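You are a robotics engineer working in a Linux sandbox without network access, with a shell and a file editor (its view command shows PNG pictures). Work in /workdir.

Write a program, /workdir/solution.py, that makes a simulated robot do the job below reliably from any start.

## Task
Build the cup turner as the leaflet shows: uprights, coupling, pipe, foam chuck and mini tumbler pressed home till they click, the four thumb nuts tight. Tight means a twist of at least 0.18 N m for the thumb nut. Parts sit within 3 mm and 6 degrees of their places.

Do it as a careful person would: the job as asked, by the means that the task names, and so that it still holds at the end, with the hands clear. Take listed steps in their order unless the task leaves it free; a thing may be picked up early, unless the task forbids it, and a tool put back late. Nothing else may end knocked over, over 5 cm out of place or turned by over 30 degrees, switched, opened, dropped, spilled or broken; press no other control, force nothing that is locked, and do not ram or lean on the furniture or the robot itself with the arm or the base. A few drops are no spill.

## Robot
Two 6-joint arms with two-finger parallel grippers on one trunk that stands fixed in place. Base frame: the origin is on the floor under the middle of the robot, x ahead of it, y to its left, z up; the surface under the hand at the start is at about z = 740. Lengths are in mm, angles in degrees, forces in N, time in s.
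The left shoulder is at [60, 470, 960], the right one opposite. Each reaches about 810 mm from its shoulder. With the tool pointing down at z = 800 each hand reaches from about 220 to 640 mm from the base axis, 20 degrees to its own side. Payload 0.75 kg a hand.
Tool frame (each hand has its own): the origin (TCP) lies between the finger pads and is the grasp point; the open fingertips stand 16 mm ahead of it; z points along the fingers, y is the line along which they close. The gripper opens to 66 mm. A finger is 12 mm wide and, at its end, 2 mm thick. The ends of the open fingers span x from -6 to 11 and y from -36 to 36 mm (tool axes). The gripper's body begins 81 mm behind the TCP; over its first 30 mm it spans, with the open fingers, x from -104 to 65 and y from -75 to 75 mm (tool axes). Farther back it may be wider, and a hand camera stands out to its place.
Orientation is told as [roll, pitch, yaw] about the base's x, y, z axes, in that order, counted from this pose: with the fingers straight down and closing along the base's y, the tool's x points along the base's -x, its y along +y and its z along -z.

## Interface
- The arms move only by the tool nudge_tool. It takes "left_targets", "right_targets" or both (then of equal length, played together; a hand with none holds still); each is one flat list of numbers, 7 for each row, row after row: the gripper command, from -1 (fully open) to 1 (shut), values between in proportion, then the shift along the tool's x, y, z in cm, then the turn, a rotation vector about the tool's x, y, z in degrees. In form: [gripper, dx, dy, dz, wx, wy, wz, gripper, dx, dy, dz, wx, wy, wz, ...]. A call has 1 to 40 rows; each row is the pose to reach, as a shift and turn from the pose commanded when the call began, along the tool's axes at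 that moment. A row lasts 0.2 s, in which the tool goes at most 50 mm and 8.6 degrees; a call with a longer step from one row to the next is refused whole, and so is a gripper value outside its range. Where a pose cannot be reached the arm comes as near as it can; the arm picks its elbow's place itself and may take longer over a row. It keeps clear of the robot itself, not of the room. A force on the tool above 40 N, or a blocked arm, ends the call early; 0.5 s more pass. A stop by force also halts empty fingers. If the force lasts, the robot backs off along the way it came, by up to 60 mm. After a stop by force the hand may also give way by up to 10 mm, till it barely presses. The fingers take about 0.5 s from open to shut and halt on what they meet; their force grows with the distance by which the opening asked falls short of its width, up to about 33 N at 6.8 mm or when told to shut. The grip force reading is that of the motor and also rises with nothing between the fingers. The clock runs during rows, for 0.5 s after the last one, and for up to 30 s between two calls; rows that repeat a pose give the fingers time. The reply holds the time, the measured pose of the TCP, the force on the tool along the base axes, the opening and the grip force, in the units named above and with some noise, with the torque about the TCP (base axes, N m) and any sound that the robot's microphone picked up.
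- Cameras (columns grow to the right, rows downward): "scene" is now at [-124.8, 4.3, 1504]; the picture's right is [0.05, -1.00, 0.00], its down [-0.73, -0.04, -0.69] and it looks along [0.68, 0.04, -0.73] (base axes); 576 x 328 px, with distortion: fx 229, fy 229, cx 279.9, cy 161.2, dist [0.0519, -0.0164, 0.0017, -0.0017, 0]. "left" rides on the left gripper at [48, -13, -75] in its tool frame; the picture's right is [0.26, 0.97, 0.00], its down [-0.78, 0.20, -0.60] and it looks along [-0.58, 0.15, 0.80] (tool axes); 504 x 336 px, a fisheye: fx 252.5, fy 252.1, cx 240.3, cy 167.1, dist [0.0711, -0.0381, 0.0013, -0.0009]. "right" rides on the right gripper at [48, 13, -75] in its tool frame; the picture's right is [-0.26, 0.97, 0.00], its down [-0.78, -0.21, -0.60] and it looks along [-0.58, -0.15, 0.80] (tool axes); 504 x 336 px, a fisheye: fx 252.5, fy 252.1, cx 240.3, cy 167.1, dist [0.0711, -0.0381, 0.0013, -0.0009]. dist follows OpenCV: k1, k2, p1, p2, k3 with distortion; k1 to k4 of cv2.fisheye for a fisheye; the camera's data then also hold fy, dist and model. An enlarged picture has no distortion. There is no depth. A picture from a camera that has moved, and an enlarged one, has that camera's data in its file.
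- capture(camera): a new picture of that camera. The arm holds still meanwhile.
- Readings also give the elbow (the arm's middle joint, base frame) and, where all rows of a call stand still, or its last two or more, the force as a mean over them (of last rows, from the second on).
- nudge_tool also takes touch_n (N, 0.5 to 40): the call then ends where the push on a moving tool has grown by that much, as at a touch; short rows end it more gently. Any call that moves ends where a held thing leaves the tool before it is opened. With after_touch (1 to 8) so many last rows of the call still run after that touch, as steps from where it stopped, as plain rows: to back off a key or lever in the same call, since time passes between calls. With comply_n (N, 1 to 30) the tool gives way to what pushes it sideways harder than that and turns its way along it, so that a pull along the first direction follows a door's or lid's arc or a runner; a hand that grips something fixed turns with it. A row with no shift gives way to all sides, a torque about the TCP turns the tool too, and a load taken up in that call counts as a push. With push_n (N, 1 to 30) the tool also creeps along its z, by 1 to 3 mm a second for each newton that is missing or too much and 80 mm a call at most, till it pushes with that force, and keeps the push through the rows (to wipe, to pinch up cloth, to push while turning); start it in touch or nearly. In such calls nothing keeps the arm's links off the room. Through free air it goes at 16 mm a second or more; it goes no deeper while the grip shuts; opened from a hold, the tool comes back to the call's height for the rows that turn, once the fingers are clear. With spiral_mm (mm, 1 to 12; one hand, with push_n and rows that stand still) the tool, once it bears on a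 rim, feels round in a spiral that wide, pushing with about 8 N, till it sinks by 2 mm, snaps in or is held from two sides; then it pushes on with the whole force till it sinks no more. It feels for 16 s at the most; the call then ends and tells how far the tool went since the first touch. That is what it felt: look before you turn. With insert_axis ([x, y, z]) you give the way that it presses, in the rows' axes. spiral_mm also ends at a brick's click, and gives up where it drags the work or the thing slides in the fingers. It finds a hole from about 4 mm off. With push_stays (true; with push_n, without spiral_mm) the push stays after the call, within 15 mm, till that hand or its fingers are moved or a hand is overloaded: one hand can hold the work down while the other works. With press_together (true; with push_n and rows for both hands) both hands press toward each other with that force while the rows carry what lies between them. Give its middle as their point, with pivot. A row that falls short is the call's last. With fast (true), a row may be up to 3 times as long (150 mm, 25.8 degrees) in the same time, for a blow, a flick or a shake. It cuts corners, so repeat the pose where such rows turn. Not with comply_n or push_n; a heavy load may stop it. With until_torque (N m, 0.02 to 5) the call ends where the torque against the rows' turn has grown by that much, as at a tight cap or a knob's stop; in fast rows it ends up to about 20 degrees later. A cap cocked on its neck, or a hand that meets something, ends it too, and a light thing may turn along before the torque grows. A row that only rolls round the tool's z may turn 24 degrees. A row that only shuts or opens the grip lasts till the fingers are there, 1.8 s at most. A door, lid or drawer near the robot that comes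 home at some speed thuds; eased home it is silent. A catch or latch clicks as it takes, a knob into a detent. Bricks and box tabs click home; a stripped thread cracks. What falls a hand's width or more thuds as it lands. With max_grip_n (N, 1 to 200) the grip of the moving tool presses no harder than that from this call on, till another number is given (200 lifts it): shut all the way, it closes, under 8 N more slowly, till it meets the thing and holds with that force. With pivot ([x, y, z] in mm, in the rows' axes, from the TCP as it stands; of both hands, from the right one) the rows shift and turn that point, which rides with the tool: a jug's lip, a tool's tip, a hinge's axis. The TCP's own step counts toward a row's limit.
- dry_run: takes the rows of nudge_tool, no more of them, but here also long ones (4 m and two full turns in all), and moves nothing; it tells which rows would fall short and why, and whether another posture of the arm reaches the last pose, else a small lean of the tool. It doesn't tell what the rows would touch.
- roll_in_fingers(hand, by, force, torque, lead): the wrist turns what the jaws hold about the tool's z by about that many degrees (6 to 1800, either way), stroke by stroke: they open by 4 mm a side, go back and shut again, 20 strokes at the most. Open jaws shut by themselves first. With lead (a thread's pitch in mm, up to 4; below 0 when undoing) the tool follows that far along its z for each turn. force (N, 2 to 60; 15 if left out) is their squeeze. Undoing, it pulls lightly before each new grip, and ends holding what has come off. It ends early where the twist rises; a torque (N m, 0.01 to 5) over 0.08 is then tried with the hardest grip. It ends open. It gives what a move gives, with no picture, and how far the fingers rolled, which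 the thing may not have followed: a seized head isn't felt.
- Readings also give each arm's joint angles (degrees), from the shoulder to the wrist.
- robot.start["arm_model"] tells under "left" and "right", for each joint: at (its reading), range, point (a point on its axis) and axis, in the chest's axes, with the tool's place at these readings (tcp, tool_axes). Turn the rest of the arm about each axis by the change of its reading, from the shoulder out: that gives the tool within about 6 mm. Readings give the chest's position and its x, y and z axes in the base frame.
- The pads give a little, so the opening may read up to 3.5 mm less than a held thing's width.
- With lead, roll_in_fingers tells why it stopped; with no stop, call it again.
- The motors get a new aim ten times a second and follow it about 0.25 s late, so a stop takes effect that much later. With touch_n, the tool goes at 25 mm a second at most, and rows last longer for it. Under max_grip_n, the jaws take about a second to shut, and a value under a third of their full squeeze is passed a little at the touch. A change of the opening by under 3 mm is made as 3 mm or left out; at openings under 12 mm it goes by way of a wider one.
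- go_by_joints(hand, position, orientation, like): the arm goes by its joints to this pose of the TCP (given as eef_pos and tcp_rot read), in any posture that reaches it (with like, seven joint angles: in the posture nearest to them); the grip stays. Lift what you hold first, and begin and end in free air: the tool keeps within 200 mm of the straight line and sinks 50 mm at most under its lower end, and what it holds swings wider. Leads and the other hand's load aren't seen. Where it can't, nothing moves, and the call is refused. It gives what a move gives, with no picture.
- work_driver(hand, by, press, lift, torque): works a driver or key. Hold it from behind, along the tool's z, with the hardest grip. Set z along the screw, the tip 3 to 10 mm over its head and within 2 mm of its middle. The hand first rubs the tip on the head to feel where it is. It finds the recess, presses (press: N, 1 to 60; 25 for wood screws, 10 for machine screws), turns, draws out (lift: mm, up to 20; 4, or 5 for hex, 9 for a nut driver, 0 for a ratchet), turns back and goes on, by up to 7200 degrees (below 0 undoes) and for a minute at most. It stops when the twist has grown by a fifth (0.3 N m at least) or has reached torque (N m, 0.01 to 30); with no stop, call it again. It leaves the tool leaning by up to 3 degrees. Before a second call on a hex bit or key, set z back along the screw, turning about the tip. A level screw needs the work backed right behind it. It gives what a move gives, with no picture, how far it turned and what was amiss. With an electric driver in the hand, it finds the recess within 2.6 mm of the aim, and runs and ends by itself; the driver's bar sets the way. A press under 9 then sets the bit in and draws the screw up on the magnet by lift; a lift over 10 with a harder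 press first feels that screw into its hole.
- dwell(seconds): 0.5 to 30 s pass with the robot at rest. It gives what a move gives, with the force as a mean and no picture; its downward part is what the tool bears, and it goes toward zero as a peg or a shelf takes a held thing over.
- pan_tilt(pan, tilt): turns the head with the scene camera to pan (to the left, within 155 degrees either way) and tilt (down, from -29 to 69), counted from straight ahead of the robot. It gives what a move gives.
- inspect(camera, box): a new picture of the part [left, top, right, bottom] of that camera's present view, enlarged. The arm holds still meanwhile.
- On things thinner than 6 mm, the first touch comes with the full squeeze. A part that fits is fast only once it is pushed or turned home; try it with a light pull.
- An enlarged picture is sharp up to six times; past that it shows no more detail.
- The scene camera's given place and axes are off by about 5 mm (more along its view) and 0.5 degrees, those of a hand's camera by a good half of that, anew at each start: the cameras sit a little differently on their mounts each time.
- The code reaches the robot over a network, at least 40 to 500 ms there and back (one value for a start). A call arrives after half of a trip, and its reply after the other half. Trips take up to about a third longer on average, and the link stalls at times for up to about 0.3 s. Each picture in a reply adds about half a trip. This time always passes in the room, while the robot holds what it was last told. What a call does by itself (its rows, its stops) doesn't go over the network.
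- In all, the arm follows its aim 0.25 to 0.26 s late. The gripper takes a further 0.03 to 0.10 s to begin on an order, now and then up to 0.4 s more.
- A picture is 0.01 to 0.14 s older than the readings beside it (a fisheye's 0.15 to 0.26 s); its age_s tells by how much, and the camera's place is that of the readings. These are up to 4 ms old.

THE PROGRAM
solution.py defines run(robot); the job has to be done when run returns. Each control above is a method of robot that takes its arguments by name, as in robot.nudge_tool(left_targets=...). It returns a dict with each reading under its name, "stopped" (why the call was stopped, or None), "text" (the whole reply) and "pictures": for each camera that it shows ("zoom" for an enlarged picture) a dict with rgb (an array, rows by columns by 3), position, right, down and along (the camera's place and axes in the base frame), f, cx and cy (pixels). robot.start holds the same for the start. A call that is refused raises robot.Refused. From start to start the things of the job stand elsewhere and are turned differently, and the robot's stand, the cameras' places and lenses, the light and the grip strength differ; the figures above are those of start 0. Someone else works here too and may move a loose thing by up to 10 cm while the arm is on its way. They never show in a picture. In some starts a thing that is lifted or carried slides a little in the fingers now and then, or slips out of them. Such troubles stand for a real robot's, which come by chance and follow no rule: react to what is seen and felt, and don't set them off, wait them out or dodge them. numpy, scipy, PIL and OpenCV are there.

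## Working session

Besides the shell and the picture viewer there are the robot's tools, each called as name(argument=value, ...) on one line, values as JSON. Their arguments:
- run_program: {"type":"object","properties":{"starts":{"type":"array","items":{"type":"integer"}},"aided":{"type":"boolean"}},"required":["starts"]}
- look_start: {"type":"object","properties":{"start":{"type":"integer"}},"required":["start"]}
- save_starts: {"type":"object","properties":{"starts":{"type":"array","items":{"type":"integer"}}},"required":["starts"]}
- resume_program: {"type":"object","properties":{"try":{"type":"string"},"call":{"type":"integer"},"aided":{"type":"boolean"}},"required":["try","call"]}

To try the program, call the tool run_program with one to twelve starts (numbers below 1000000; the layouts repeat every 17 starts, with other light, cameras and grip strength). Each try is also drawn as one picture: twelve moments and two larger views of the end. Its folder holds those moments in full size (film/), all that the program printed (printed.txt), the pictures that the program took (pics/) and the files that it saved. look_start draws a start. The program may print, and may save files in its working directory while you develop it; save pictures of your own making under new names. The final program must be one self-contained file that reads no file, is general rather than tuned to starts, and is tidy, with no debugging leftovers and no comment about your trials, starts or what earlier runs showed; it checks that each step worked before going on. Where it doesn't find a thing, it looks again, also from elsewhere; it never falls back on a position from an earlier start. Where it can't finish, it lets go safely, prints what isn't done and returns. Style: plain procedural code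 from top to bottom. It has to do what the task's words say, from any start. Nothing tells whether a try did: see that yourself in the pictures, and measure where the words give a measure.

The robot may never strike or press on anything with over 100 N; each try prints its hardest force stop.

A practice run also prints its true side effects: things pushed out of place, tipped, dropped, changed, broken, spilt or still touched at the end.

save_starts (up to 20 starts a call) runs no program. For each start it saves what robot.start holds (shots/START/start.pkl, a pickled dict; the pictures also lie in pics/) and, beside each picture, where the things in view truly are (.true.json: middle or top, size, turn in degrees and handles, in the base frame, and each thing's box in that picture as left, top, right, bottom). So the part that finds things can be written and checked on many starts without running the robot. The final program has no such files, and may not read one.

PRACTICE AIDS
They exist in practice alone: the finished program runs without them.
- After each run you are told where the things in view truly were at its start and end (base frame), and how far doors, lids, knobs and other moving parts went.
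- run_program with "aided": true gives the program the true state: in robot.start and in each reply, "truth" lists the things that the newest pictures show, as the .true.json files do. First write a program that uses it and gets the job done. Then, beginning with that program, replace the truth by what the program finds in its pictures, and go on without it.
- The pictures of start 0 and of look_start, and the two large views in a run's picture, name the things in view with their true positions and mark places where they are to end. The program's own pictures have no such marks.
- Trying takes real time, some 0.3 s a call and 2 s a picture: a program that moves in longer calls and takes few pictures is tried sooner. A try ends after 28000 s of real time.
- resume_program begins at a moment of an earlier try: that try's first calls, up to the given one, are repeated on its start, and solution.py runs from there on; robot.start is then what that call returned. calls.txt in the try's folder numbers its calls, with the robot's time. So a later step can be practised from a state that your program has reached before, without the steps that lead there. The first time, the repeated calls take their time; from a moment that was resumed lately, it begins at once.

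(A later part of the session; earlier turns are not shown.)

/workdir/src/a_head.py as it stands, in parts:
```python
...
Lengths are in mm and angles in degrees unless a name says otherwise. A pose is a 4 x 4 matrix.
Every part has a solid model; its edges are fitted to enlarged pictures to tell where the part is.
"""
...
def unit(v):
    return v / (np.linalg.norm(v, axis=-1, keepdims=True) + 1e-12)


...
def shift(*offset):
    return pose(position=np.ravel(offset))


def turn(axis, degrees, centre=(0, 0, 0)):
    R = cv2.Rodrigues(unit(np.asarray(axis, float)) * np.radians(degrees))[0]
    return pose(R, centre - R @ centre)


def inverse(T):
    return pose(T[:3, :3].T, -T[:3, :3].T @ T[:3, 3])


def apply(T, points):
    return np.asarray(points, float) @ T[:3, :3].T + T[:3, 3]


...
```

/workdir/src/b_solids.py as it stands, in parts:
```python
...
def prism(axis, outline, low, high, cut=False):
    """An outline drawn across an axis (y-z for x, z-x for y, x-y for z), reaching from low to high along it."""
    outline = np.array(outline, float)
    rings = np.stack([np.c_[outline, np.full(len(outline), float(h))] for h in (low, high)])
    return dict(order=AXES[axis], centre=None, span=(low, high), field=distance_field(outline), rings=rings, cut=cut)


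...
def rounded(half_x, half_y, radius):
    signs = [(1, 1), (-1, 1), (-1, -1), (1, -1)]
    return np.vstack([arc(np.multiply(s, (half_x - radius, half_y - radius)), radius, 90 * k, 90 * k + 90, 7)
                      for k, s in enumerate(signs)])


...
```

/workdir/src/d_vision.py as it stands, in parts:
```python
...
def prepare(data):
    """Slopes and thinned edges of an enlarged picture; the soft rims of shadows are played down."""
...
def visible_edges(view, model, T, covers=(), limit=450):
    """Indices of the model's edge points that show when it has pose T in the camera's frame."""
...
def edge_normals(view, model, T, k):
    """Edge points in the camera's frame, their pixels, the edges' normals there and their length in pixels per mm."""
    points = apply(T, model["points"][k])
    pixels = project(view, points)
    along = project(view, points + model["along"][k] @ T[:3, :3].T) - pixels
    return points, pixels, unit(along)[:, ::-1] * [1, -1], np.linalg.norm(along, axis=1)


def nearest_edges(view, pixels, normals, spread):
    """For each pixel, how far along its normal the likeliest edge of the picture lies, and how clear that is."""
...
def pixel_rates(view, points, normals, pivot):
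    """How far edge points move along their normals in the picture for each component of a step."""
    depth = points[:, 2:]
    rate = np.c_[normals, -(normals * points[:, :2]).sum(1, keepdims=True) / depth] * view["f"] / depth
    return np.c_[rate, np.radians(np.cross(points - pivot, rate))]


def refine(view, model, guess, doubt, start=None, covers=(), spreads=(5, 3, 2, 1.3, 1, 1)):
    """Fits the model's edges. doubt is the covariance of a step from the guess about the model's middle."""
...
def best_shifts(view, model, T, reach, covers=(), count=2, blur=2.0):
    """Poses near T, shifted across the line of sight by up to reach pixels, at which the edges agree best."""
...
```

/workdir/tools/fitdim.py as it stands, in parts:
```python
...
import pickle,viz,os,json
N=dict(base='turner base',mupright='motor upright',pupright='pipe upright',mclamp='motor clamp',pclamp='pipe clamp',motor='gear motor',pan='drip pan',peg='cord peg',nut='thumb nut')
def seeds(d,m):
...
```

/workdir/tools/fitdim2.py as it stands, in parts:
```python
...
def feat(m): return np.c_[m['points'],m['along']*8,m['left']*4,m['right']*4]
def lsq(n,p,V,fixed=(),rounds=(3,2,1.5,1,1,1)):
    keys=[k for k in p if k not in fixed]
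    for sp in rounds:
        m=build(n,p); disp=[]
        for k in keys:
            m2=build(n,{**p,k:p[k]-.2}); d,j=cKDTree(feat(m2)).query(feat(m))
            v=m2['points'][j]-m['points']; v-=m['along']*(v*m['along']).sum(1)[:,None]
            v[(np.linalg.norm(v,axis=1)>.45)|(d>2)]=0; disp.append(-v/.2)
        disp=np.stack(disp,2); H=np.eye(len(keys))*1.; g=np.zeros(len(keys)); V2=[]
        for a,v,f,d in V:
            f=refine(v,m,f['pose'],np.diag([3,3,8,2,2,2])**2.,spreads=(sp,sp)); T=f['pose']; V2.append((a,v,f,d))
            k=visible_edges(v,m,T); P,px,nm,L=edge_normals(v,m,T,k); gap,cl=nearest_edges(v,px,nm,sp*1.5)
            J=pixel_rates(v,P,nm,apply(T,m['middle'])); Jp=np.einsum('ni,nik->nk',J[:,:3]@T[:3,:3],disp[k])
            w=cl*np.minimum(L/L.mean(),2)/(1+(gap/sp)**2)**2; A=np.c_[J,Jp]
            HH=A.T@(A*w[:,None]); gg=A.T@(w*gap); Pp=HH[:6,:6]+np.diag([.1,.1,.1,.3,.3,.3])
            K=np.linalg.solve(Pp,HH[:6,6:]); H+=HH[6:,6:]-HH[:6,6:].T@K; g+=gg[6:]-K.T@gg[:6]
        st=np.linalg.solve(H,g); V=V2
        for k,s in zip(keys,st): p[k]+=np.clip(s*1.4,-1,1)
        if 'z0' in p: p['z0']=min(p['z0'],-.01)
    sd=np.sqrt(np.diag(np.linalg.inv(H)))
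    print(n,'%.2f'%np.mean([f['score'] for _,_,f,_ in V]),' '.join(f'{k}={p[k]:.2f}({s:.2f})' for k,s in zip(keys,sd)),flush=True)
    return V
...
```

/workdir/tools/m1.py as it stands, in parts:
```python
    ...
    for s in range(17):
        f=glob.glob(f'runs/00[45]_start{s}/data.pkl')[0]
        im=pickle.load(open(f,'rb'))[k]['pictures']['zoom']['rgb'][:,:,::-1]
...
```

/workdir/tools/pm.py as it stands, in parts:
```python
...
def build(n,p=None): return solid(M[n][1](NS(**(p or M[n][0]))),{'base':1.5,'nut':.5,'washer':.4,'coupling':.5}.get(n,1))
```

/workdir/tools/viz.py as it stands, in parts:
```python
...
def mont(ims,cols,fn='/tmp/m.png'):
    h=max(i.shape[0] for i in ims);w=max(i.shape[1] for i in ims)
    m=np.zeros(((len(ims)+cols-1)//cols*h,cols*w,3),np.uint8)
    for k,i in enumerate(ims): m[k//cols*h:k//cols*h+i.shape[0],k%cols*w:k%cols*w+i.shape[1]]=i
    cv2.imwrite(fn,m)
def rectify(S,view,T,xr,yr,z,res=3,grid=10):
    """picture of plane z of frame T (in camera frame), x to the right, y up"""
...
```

View /tmp/m.png

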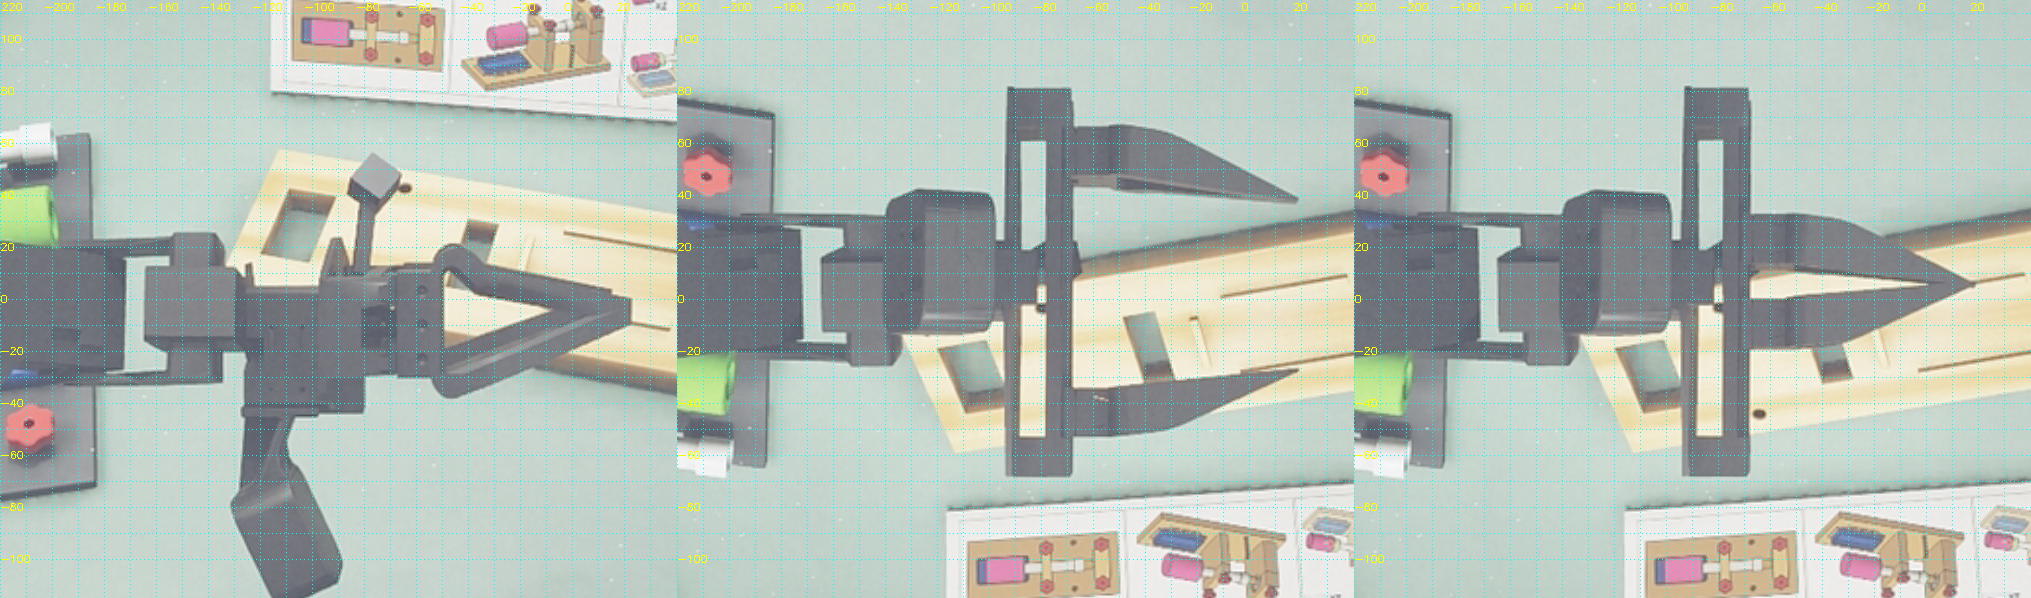

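View /tmp/m2.png

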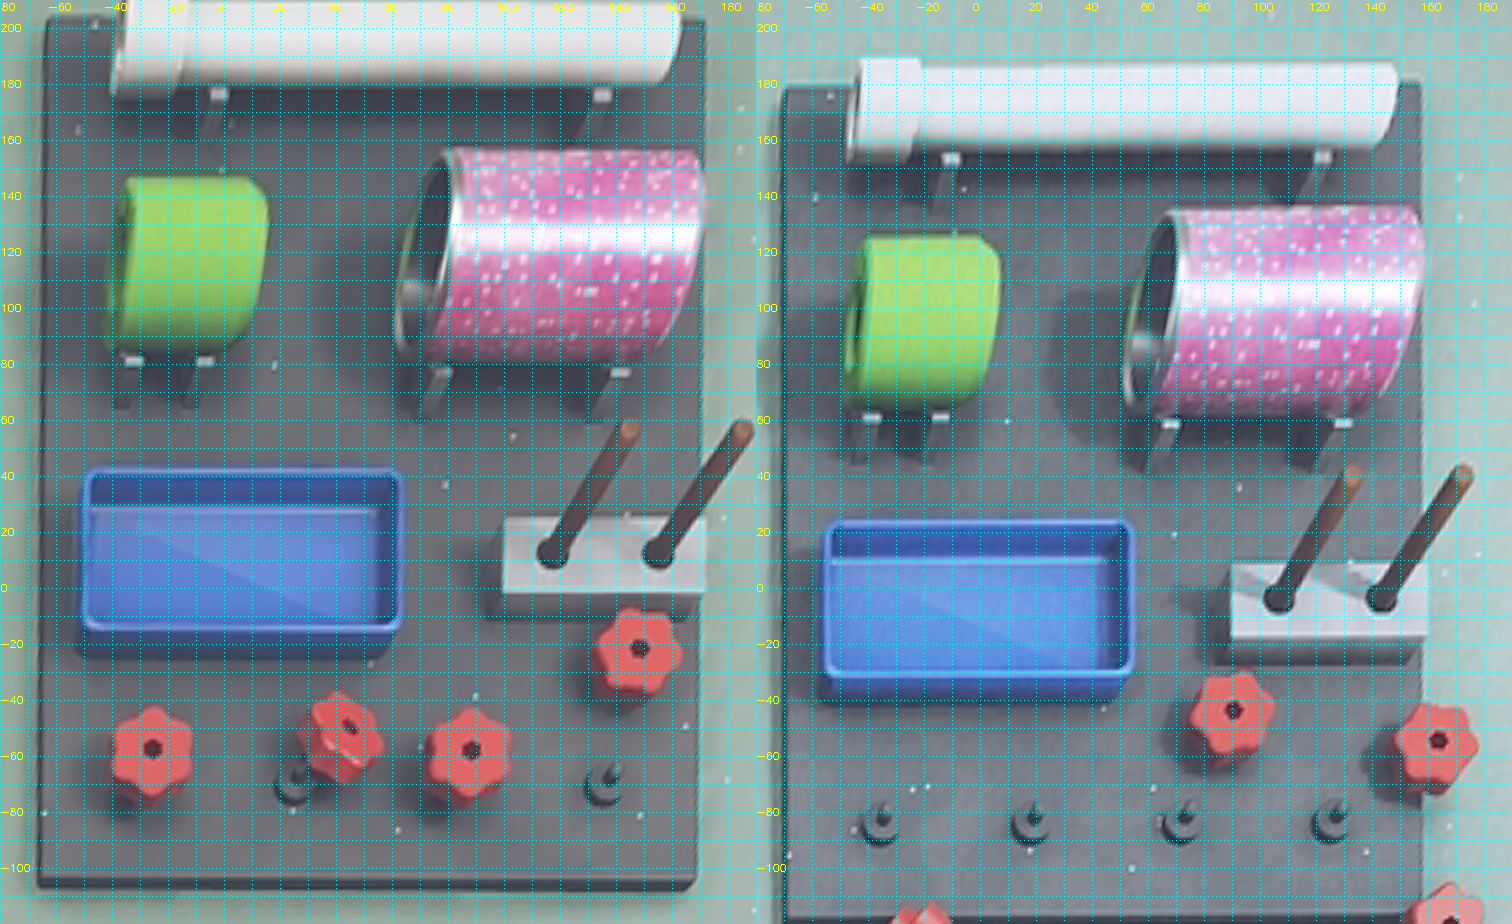

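```bash
cd /workdir
cat > tools/fitscene.py <<'E'
from fitdim2 import *
import fitdim2,glob
M['tray']=(dict(a=115,b=151),lambda p:[prism('z',rounded(p.a,p.b,2),0,9)])
M['trayL']=(dict(a=115,b=151),M['tray'][1])
M['pipe'][0].update(L=190,a=19,R=13.3,h=8)
def run(n,k,off,z,p,ref):
    m=build(n,p); V=[]; offs=[]
    for s in range(17):
        D=pickle.load(open(glob.glob(f'runs/00[45]_start{s}/data.pkl')[0],'rb')); T={t['name']:t for t in D[0]['truth']}; t=T[ref]
        v=prepare(D[k]['pictures']['zoom']); F=shift(*t['centre'][:2],0)@turn(Z,t['yaw']); W=F@shift(*off,z)@shift(-m['middle'])
        T=inverse(v['camera'])@W; c=best_shifts(v,m,T,25)
        if not c: continue
        ray=unit(apply(T,m['middle'])); dd=np.diag([0,0,0,.2,.2,.2])**2; dd[:3,:3]=100*(np.eye(3)-np.outer(ray,ray))+.01*np.eye(3)
        f=refine(v,m,T,dd,c[0][1]); V.append((str(s),v,f,(T,dd,F)))
    keys=list(p)
    for sp in (3,2,1.5,1,1):
        m=build(n,p); disp=[]
        for kk in keys:
            m2=build(n,{**p,kk:p[kk]-.2}); d,j=cKDTree(feat(m2)).query(feat(m))
            v=m2['points'][j]-m['points']; v-=m['along']*(v*m['along']).sum(1)[:,None]
            v[(np.linalg.norm(v,axis=1)>.45)|(d>2)]=0; disp.append(-v/.2)
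        disp=np.stack(disp,2); H=np.eye(len(keys))*1.; g=np.zeros(len(keys)); V2=[]
        for a,v,f,(T0,dd,F) in V:
            f=refine(v,m,T0,dd,f['pose'],spreads=(sp,sp)); T=f['pose']; V2.append((a,v,f,(T0,dd,F)))
            k2=visible_edges(v,m,T); P,px,nm,L=edge_normals(v,m,T,k2); gap,cl=nearest_edges(v,px,nm,sp*1.5)
            J=pixel_rates(v,P,nm,apply(T,m['middle'])); Jp=np.einsum('ni,nik->nk',J[:,:3]@T[:3,:3],disp[k2])
            w=cl/(1+(gap/sp)**2)**2; A=np.c_[J,Jp]; HH=A.T@(A*w[:,None]); gg=A.T@(w*gap)
            K=np.linalg.solve(HH[:6,:6]+np.linalg.inv(dd)*10,HH[:6,6:]); H+=HH[6:,6:]-HH[:6,6:].T@K; g+=gg[6:]-K.T@gg[:6]
        V=V2
        for kk,s in zip(keys,np.linalg.solve(H,g)): p[kk]+=np.clip(s*1.3,-2,2)
    o=np.array([apply(inverse(F)@v['camera']@f['pose'],m['middle']) for a,v,f,(T0,dd,F) in V])
    print(n,np.mean([f['score'] for _,_,f,_ in V]).round(2),{k:round(float(x),2) for k,x in p.items()},'offset',o.mean(0).round(1),o.std(0).round(1))
    return V
run('tray',3,(50,48.5),744.5,dict(M['tray'][0]),'drip pan')
run('pipe',3,(47,166),772,dict(M['pipe'][0]),'drip pan')
run('foam',3,(-24,88),775,dict(L=44,R=22,c=6,d=3.4,h=11),'drip pan')
run('tumbler',3,(96,88),779,dict(L=80,R=26,c=3,d=3,h=22.5,b=3),'drip pan')
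run('pan',3,(0,0),758,dict(r=5,w=1.7),'drip pan')
V=run('trayL',1,(8,-90),744.5,dict(M['tray'][0]),'pipe upright')
a,v,f,_=V[8]
viz.mont([viz.rectify(core,v,f['pose'],(-130,130),(-165,165),9,2.6),viz.rectify(core,V[1][1],V[1][2]['pose'],(-130,130),(-165,165),20,2.6)],2)
E
python3 tools/fitscene.py
```

```text
tray 0.66 {'a': 114.71, 'b': 152.76} offset [ 48.4  52.  746.9] [7.1 3.7 4.4]
pipe 0.73 {'L': 185.54, 'R': 12.57, 'a': 20.0, 'r': 10.03, 'h': 8.69} offset [ 46.5 167.3 773.9] [7.5 3.8 5.2]
foam 0.63 {'L': 45.19, 'R': 22.06, 'c': 1.2, 'd': 4.23, 'h': 16.67} offset [-23.7  90.2 776.9] [6.9 3.9 4.6]
tumbler 0.61 {'L': 81.13, 'R': 26.96, 'c': 1.03, 'd': 3.07, 'h': 22.72, 'b': 0.36} offset [ 96.5  89.8 780.5] [7.6 3.7 5.1]
pan 0.65 {'r': 8.37, 'w': 0.48} offset [ -1.9   1.3 758.5] [5.8 3.7 3.9]
trayL 0.75 {'a': 114.72, 'b': 149.92} offset [  7.3 -88.2 746.4] [4.8 4.7 3. ]
```

View /tmp/m.png

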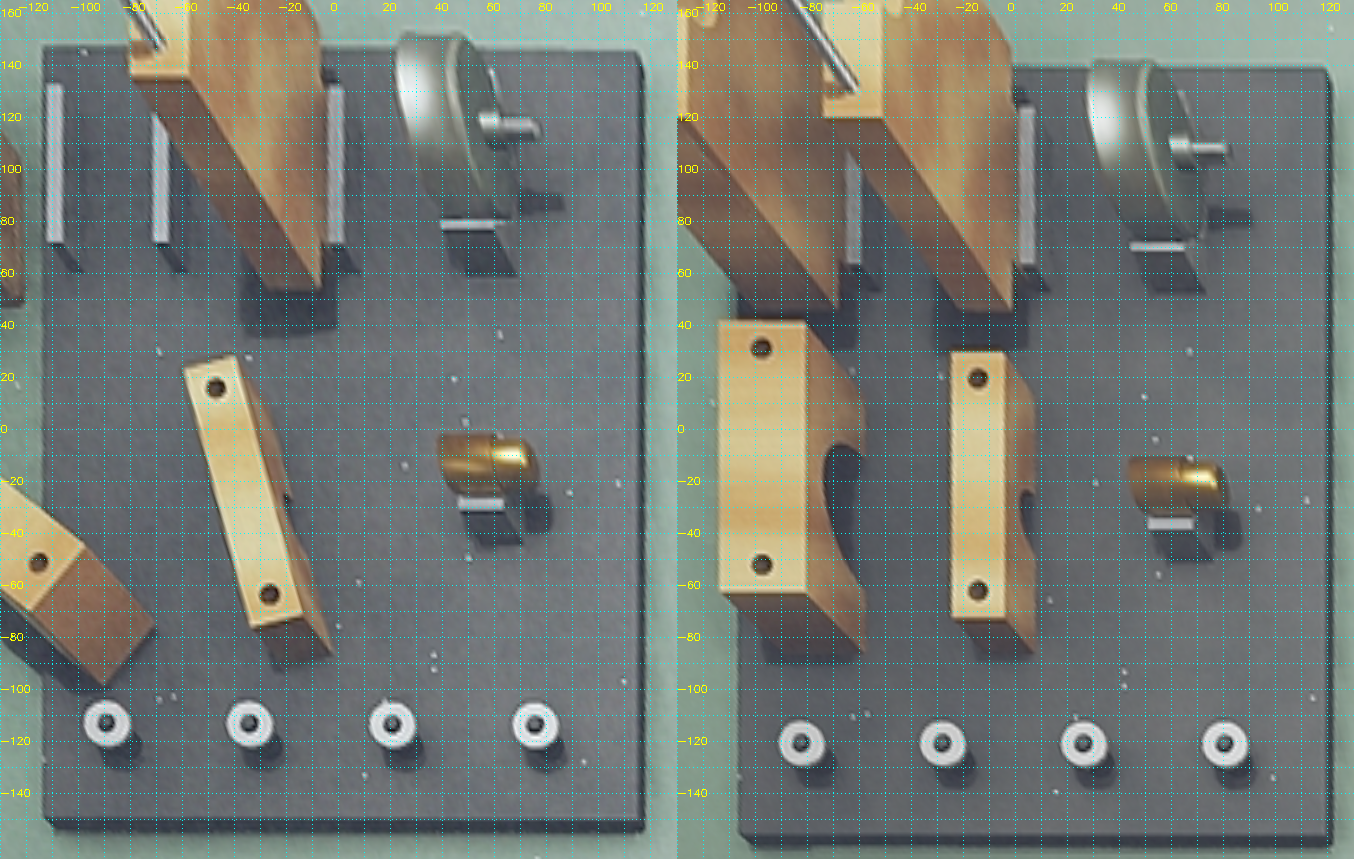

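```bash
cd /workdir; ls; cat lib0.py; cat src/a_head.py
```

```text
__pycache__
core.py
lib0.py
pics
runs
shots
solution.py
src
start0
tools
import numpy as np, cv2, pickle, time
from scipy.spatial.transform import Rotation as Rot
R0=np.diag([-1.,1,-1])
def rpy(r,p,y): return Rot.from_euler('xyz',[r,p,y],degrees=True).as_matrix()@R0
def to_rpy(R): return Rot.from_matrix(R@R0).as_euler('xyz',degrees=True)
def T_(R,p):
    T=np.eye(4);T[:3,:3]=R;T[:3,3]=p;return T
def pose(r,h): return T_(rpy(*r[h+'_tcp_rot']),r[h+'_eef_pos'])
def brief(r,h):
    return f"t{r['t']} {h} p{r[h+'_eef_pos']} r{r[h+'_tcp_rot']} F{r[h+'_force']} w{r[h+'_gripper_width']} g{r[h+'_grip_force']} q{r[h+'_joint angles']} stop={r['stopped']}"
def proj(c,P):
    P=np.atleast_2d(P)-c['position']; X=np.c_[P@c['right'],P@c['down'],P@c['along']]
    return np.c_[c['f']*X[:,0]/X[:,2]+c['cx'],c['f']*X[:,1]/X[:,2]+c['cy']]
def rx(a): c,s=np.cos(a),np.sin(a); return np.array([[1,0,0],[0,c,-s],[0,s,c]])
def ry(a): c,s=np.cos(a),np.sin(a); return np.array([[c,0,s],[0,1,0],[-s,0,c]])
def rz(a): c,s=np.cos(a),np.sin(a); return np.array([[c,-s,0],[s,c,0],[0,0,1]])
SG={'left':-1,'right':1}
FL=np.array([[0,0,1.],[0,1,0],[-1,0,0]])
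def fk(h,q):
    s=SG[h]; q=np.radians(q)
    R=rz(s*q[0])@ry(q[1]); p=np.array([60,-s*470,960.])+R@[60,0,300]
    R=R@ry(q[2]-np.pi/2); p=p+R@[300,0,0]
    R=R@rx(s*q[3])@ry(q[4])@rx(s*q[5]); p=p+R@[199.8,0,0]
    return T_(R@FL,p)
def ik(h,T,near):
    s=SG[h]; w=T[:3,3]-199.8*T[:3,2]-[60,-s*470,960]
    a=np.arctan2(w[1],w[0]); r=np.hypot(w[0],w[1]); d=np.hypot(r,w[2]); L=np.hypot(60,300)
    if d>L+300: return None
    up=np.arctan2(w[2],r)+np.arccos((L*L+d*d-9e4)/(2*L*d))
    q1=np.pi/2-up-np.arctan2(60,300)
    fo=np.arctan2(L*np.sin(up)-w[2],r-L*np.cos(up))
    M=(rz(a)@ry(fo)).T@T[:3,:3]@FL.T
    b=np.arccos(np.clip(M[0,0],-1,1)); c=np.arctan2(M[1,0],-M[2,0]); e=np.arctan2(M[0,1],M[0,2])
    A=np.degrees([[s*a,q1,fo-q1+np.pi/2,s*c,b,s*e],[s*a,q1,fo-q1+np.pi/2,s*c+np.pi,-b,s*e+np.pi]])
    A=near+(A-near+180)%360-180
    return A[np.abs(A-near).sum(1).argmin()]
def q6(r,h): return np.delete(r[h+'_joint angles'],2)
def row(g,Tc,Tn):
    D=np.linalg.inv(Tc)@Tn
    return [g,*(D[:3,3]/10),*Rot.from_matrix(D[:3,:3]).as_rotvec(degrees=True)]
"""Builds the cup turner in the order of its leaflet.

Lengths are in mm and angles in degrees unless a name says otherwise. A pose is a 4 x 4 matrix.
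Every part has a solid model; its edges are fitted to enlarged pictures to tell where the part is.
"""
import itertools

import cv2
import numpy as np
from scipy.spatial.transform import Rotation

X, Y, Z = np.eye(3)
HANDS = ("left", "right")


# ---------------------------------------------------------------- poses

def unit(v):
    return v / (np.linalg.norm(v, axis=-1, keepdims=True) + 1e-12)


def pose(rotation=np.eye(3), position=(0, 0, 0)):
    T = np.eye(4)
    T[:3, :3], T[:3, 3] = rotation, position
    return T


def shift(*offset):
    return pose(position=np.ravel(offset))


def turn(axis, degrees, centre=(0, 0, 0)):
    R = cv2.Rodrigues(unit(np.asarray(axis, float)) * np.radians(degrees))[0]
    return pose(R, centre - R @ centre)


def inverse(T):
    return pose(T[:3, :3].T, -T[:3, :3].T @ T[:3, 3])


def apply(T, points):
    return np.asarray(points, float) @ T[:3, :3].T + T[:3, 3]


def from_vector(v):
    """The pose of a shift v[:3] and a rotation vector v[3:]."""
    return pose(cv2.Rodrigues(np.radians(v[3:]))[0], v[:3])


def to_vector(T):
    return np.r_[T[:3, 3], Rotation.from_matrix(T[:3, :3]).as_rotvec(degrees=True)]


def angle_between(a, b):
    return np.degrees(np.arccos(np.clip(unit(a) @ unit(b), -1, 1)))


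def aligning(a, b, centre=(0, 0, 0)):
    """The shortest turn about centre that takes direction a to direction b."""
    return turn(np.cross(a, b), angle_between(a, b), centre)


def blend(A, B, share):
    return A @ from_vector(to_vector(inverse(A) @ B) * share)


def heading(T):
    return np.degrees(np.arctan2(T[1, 0], T[0, 0]))


def wrapped(degrees):
    return (degrees + 180) % 360 - 180
```

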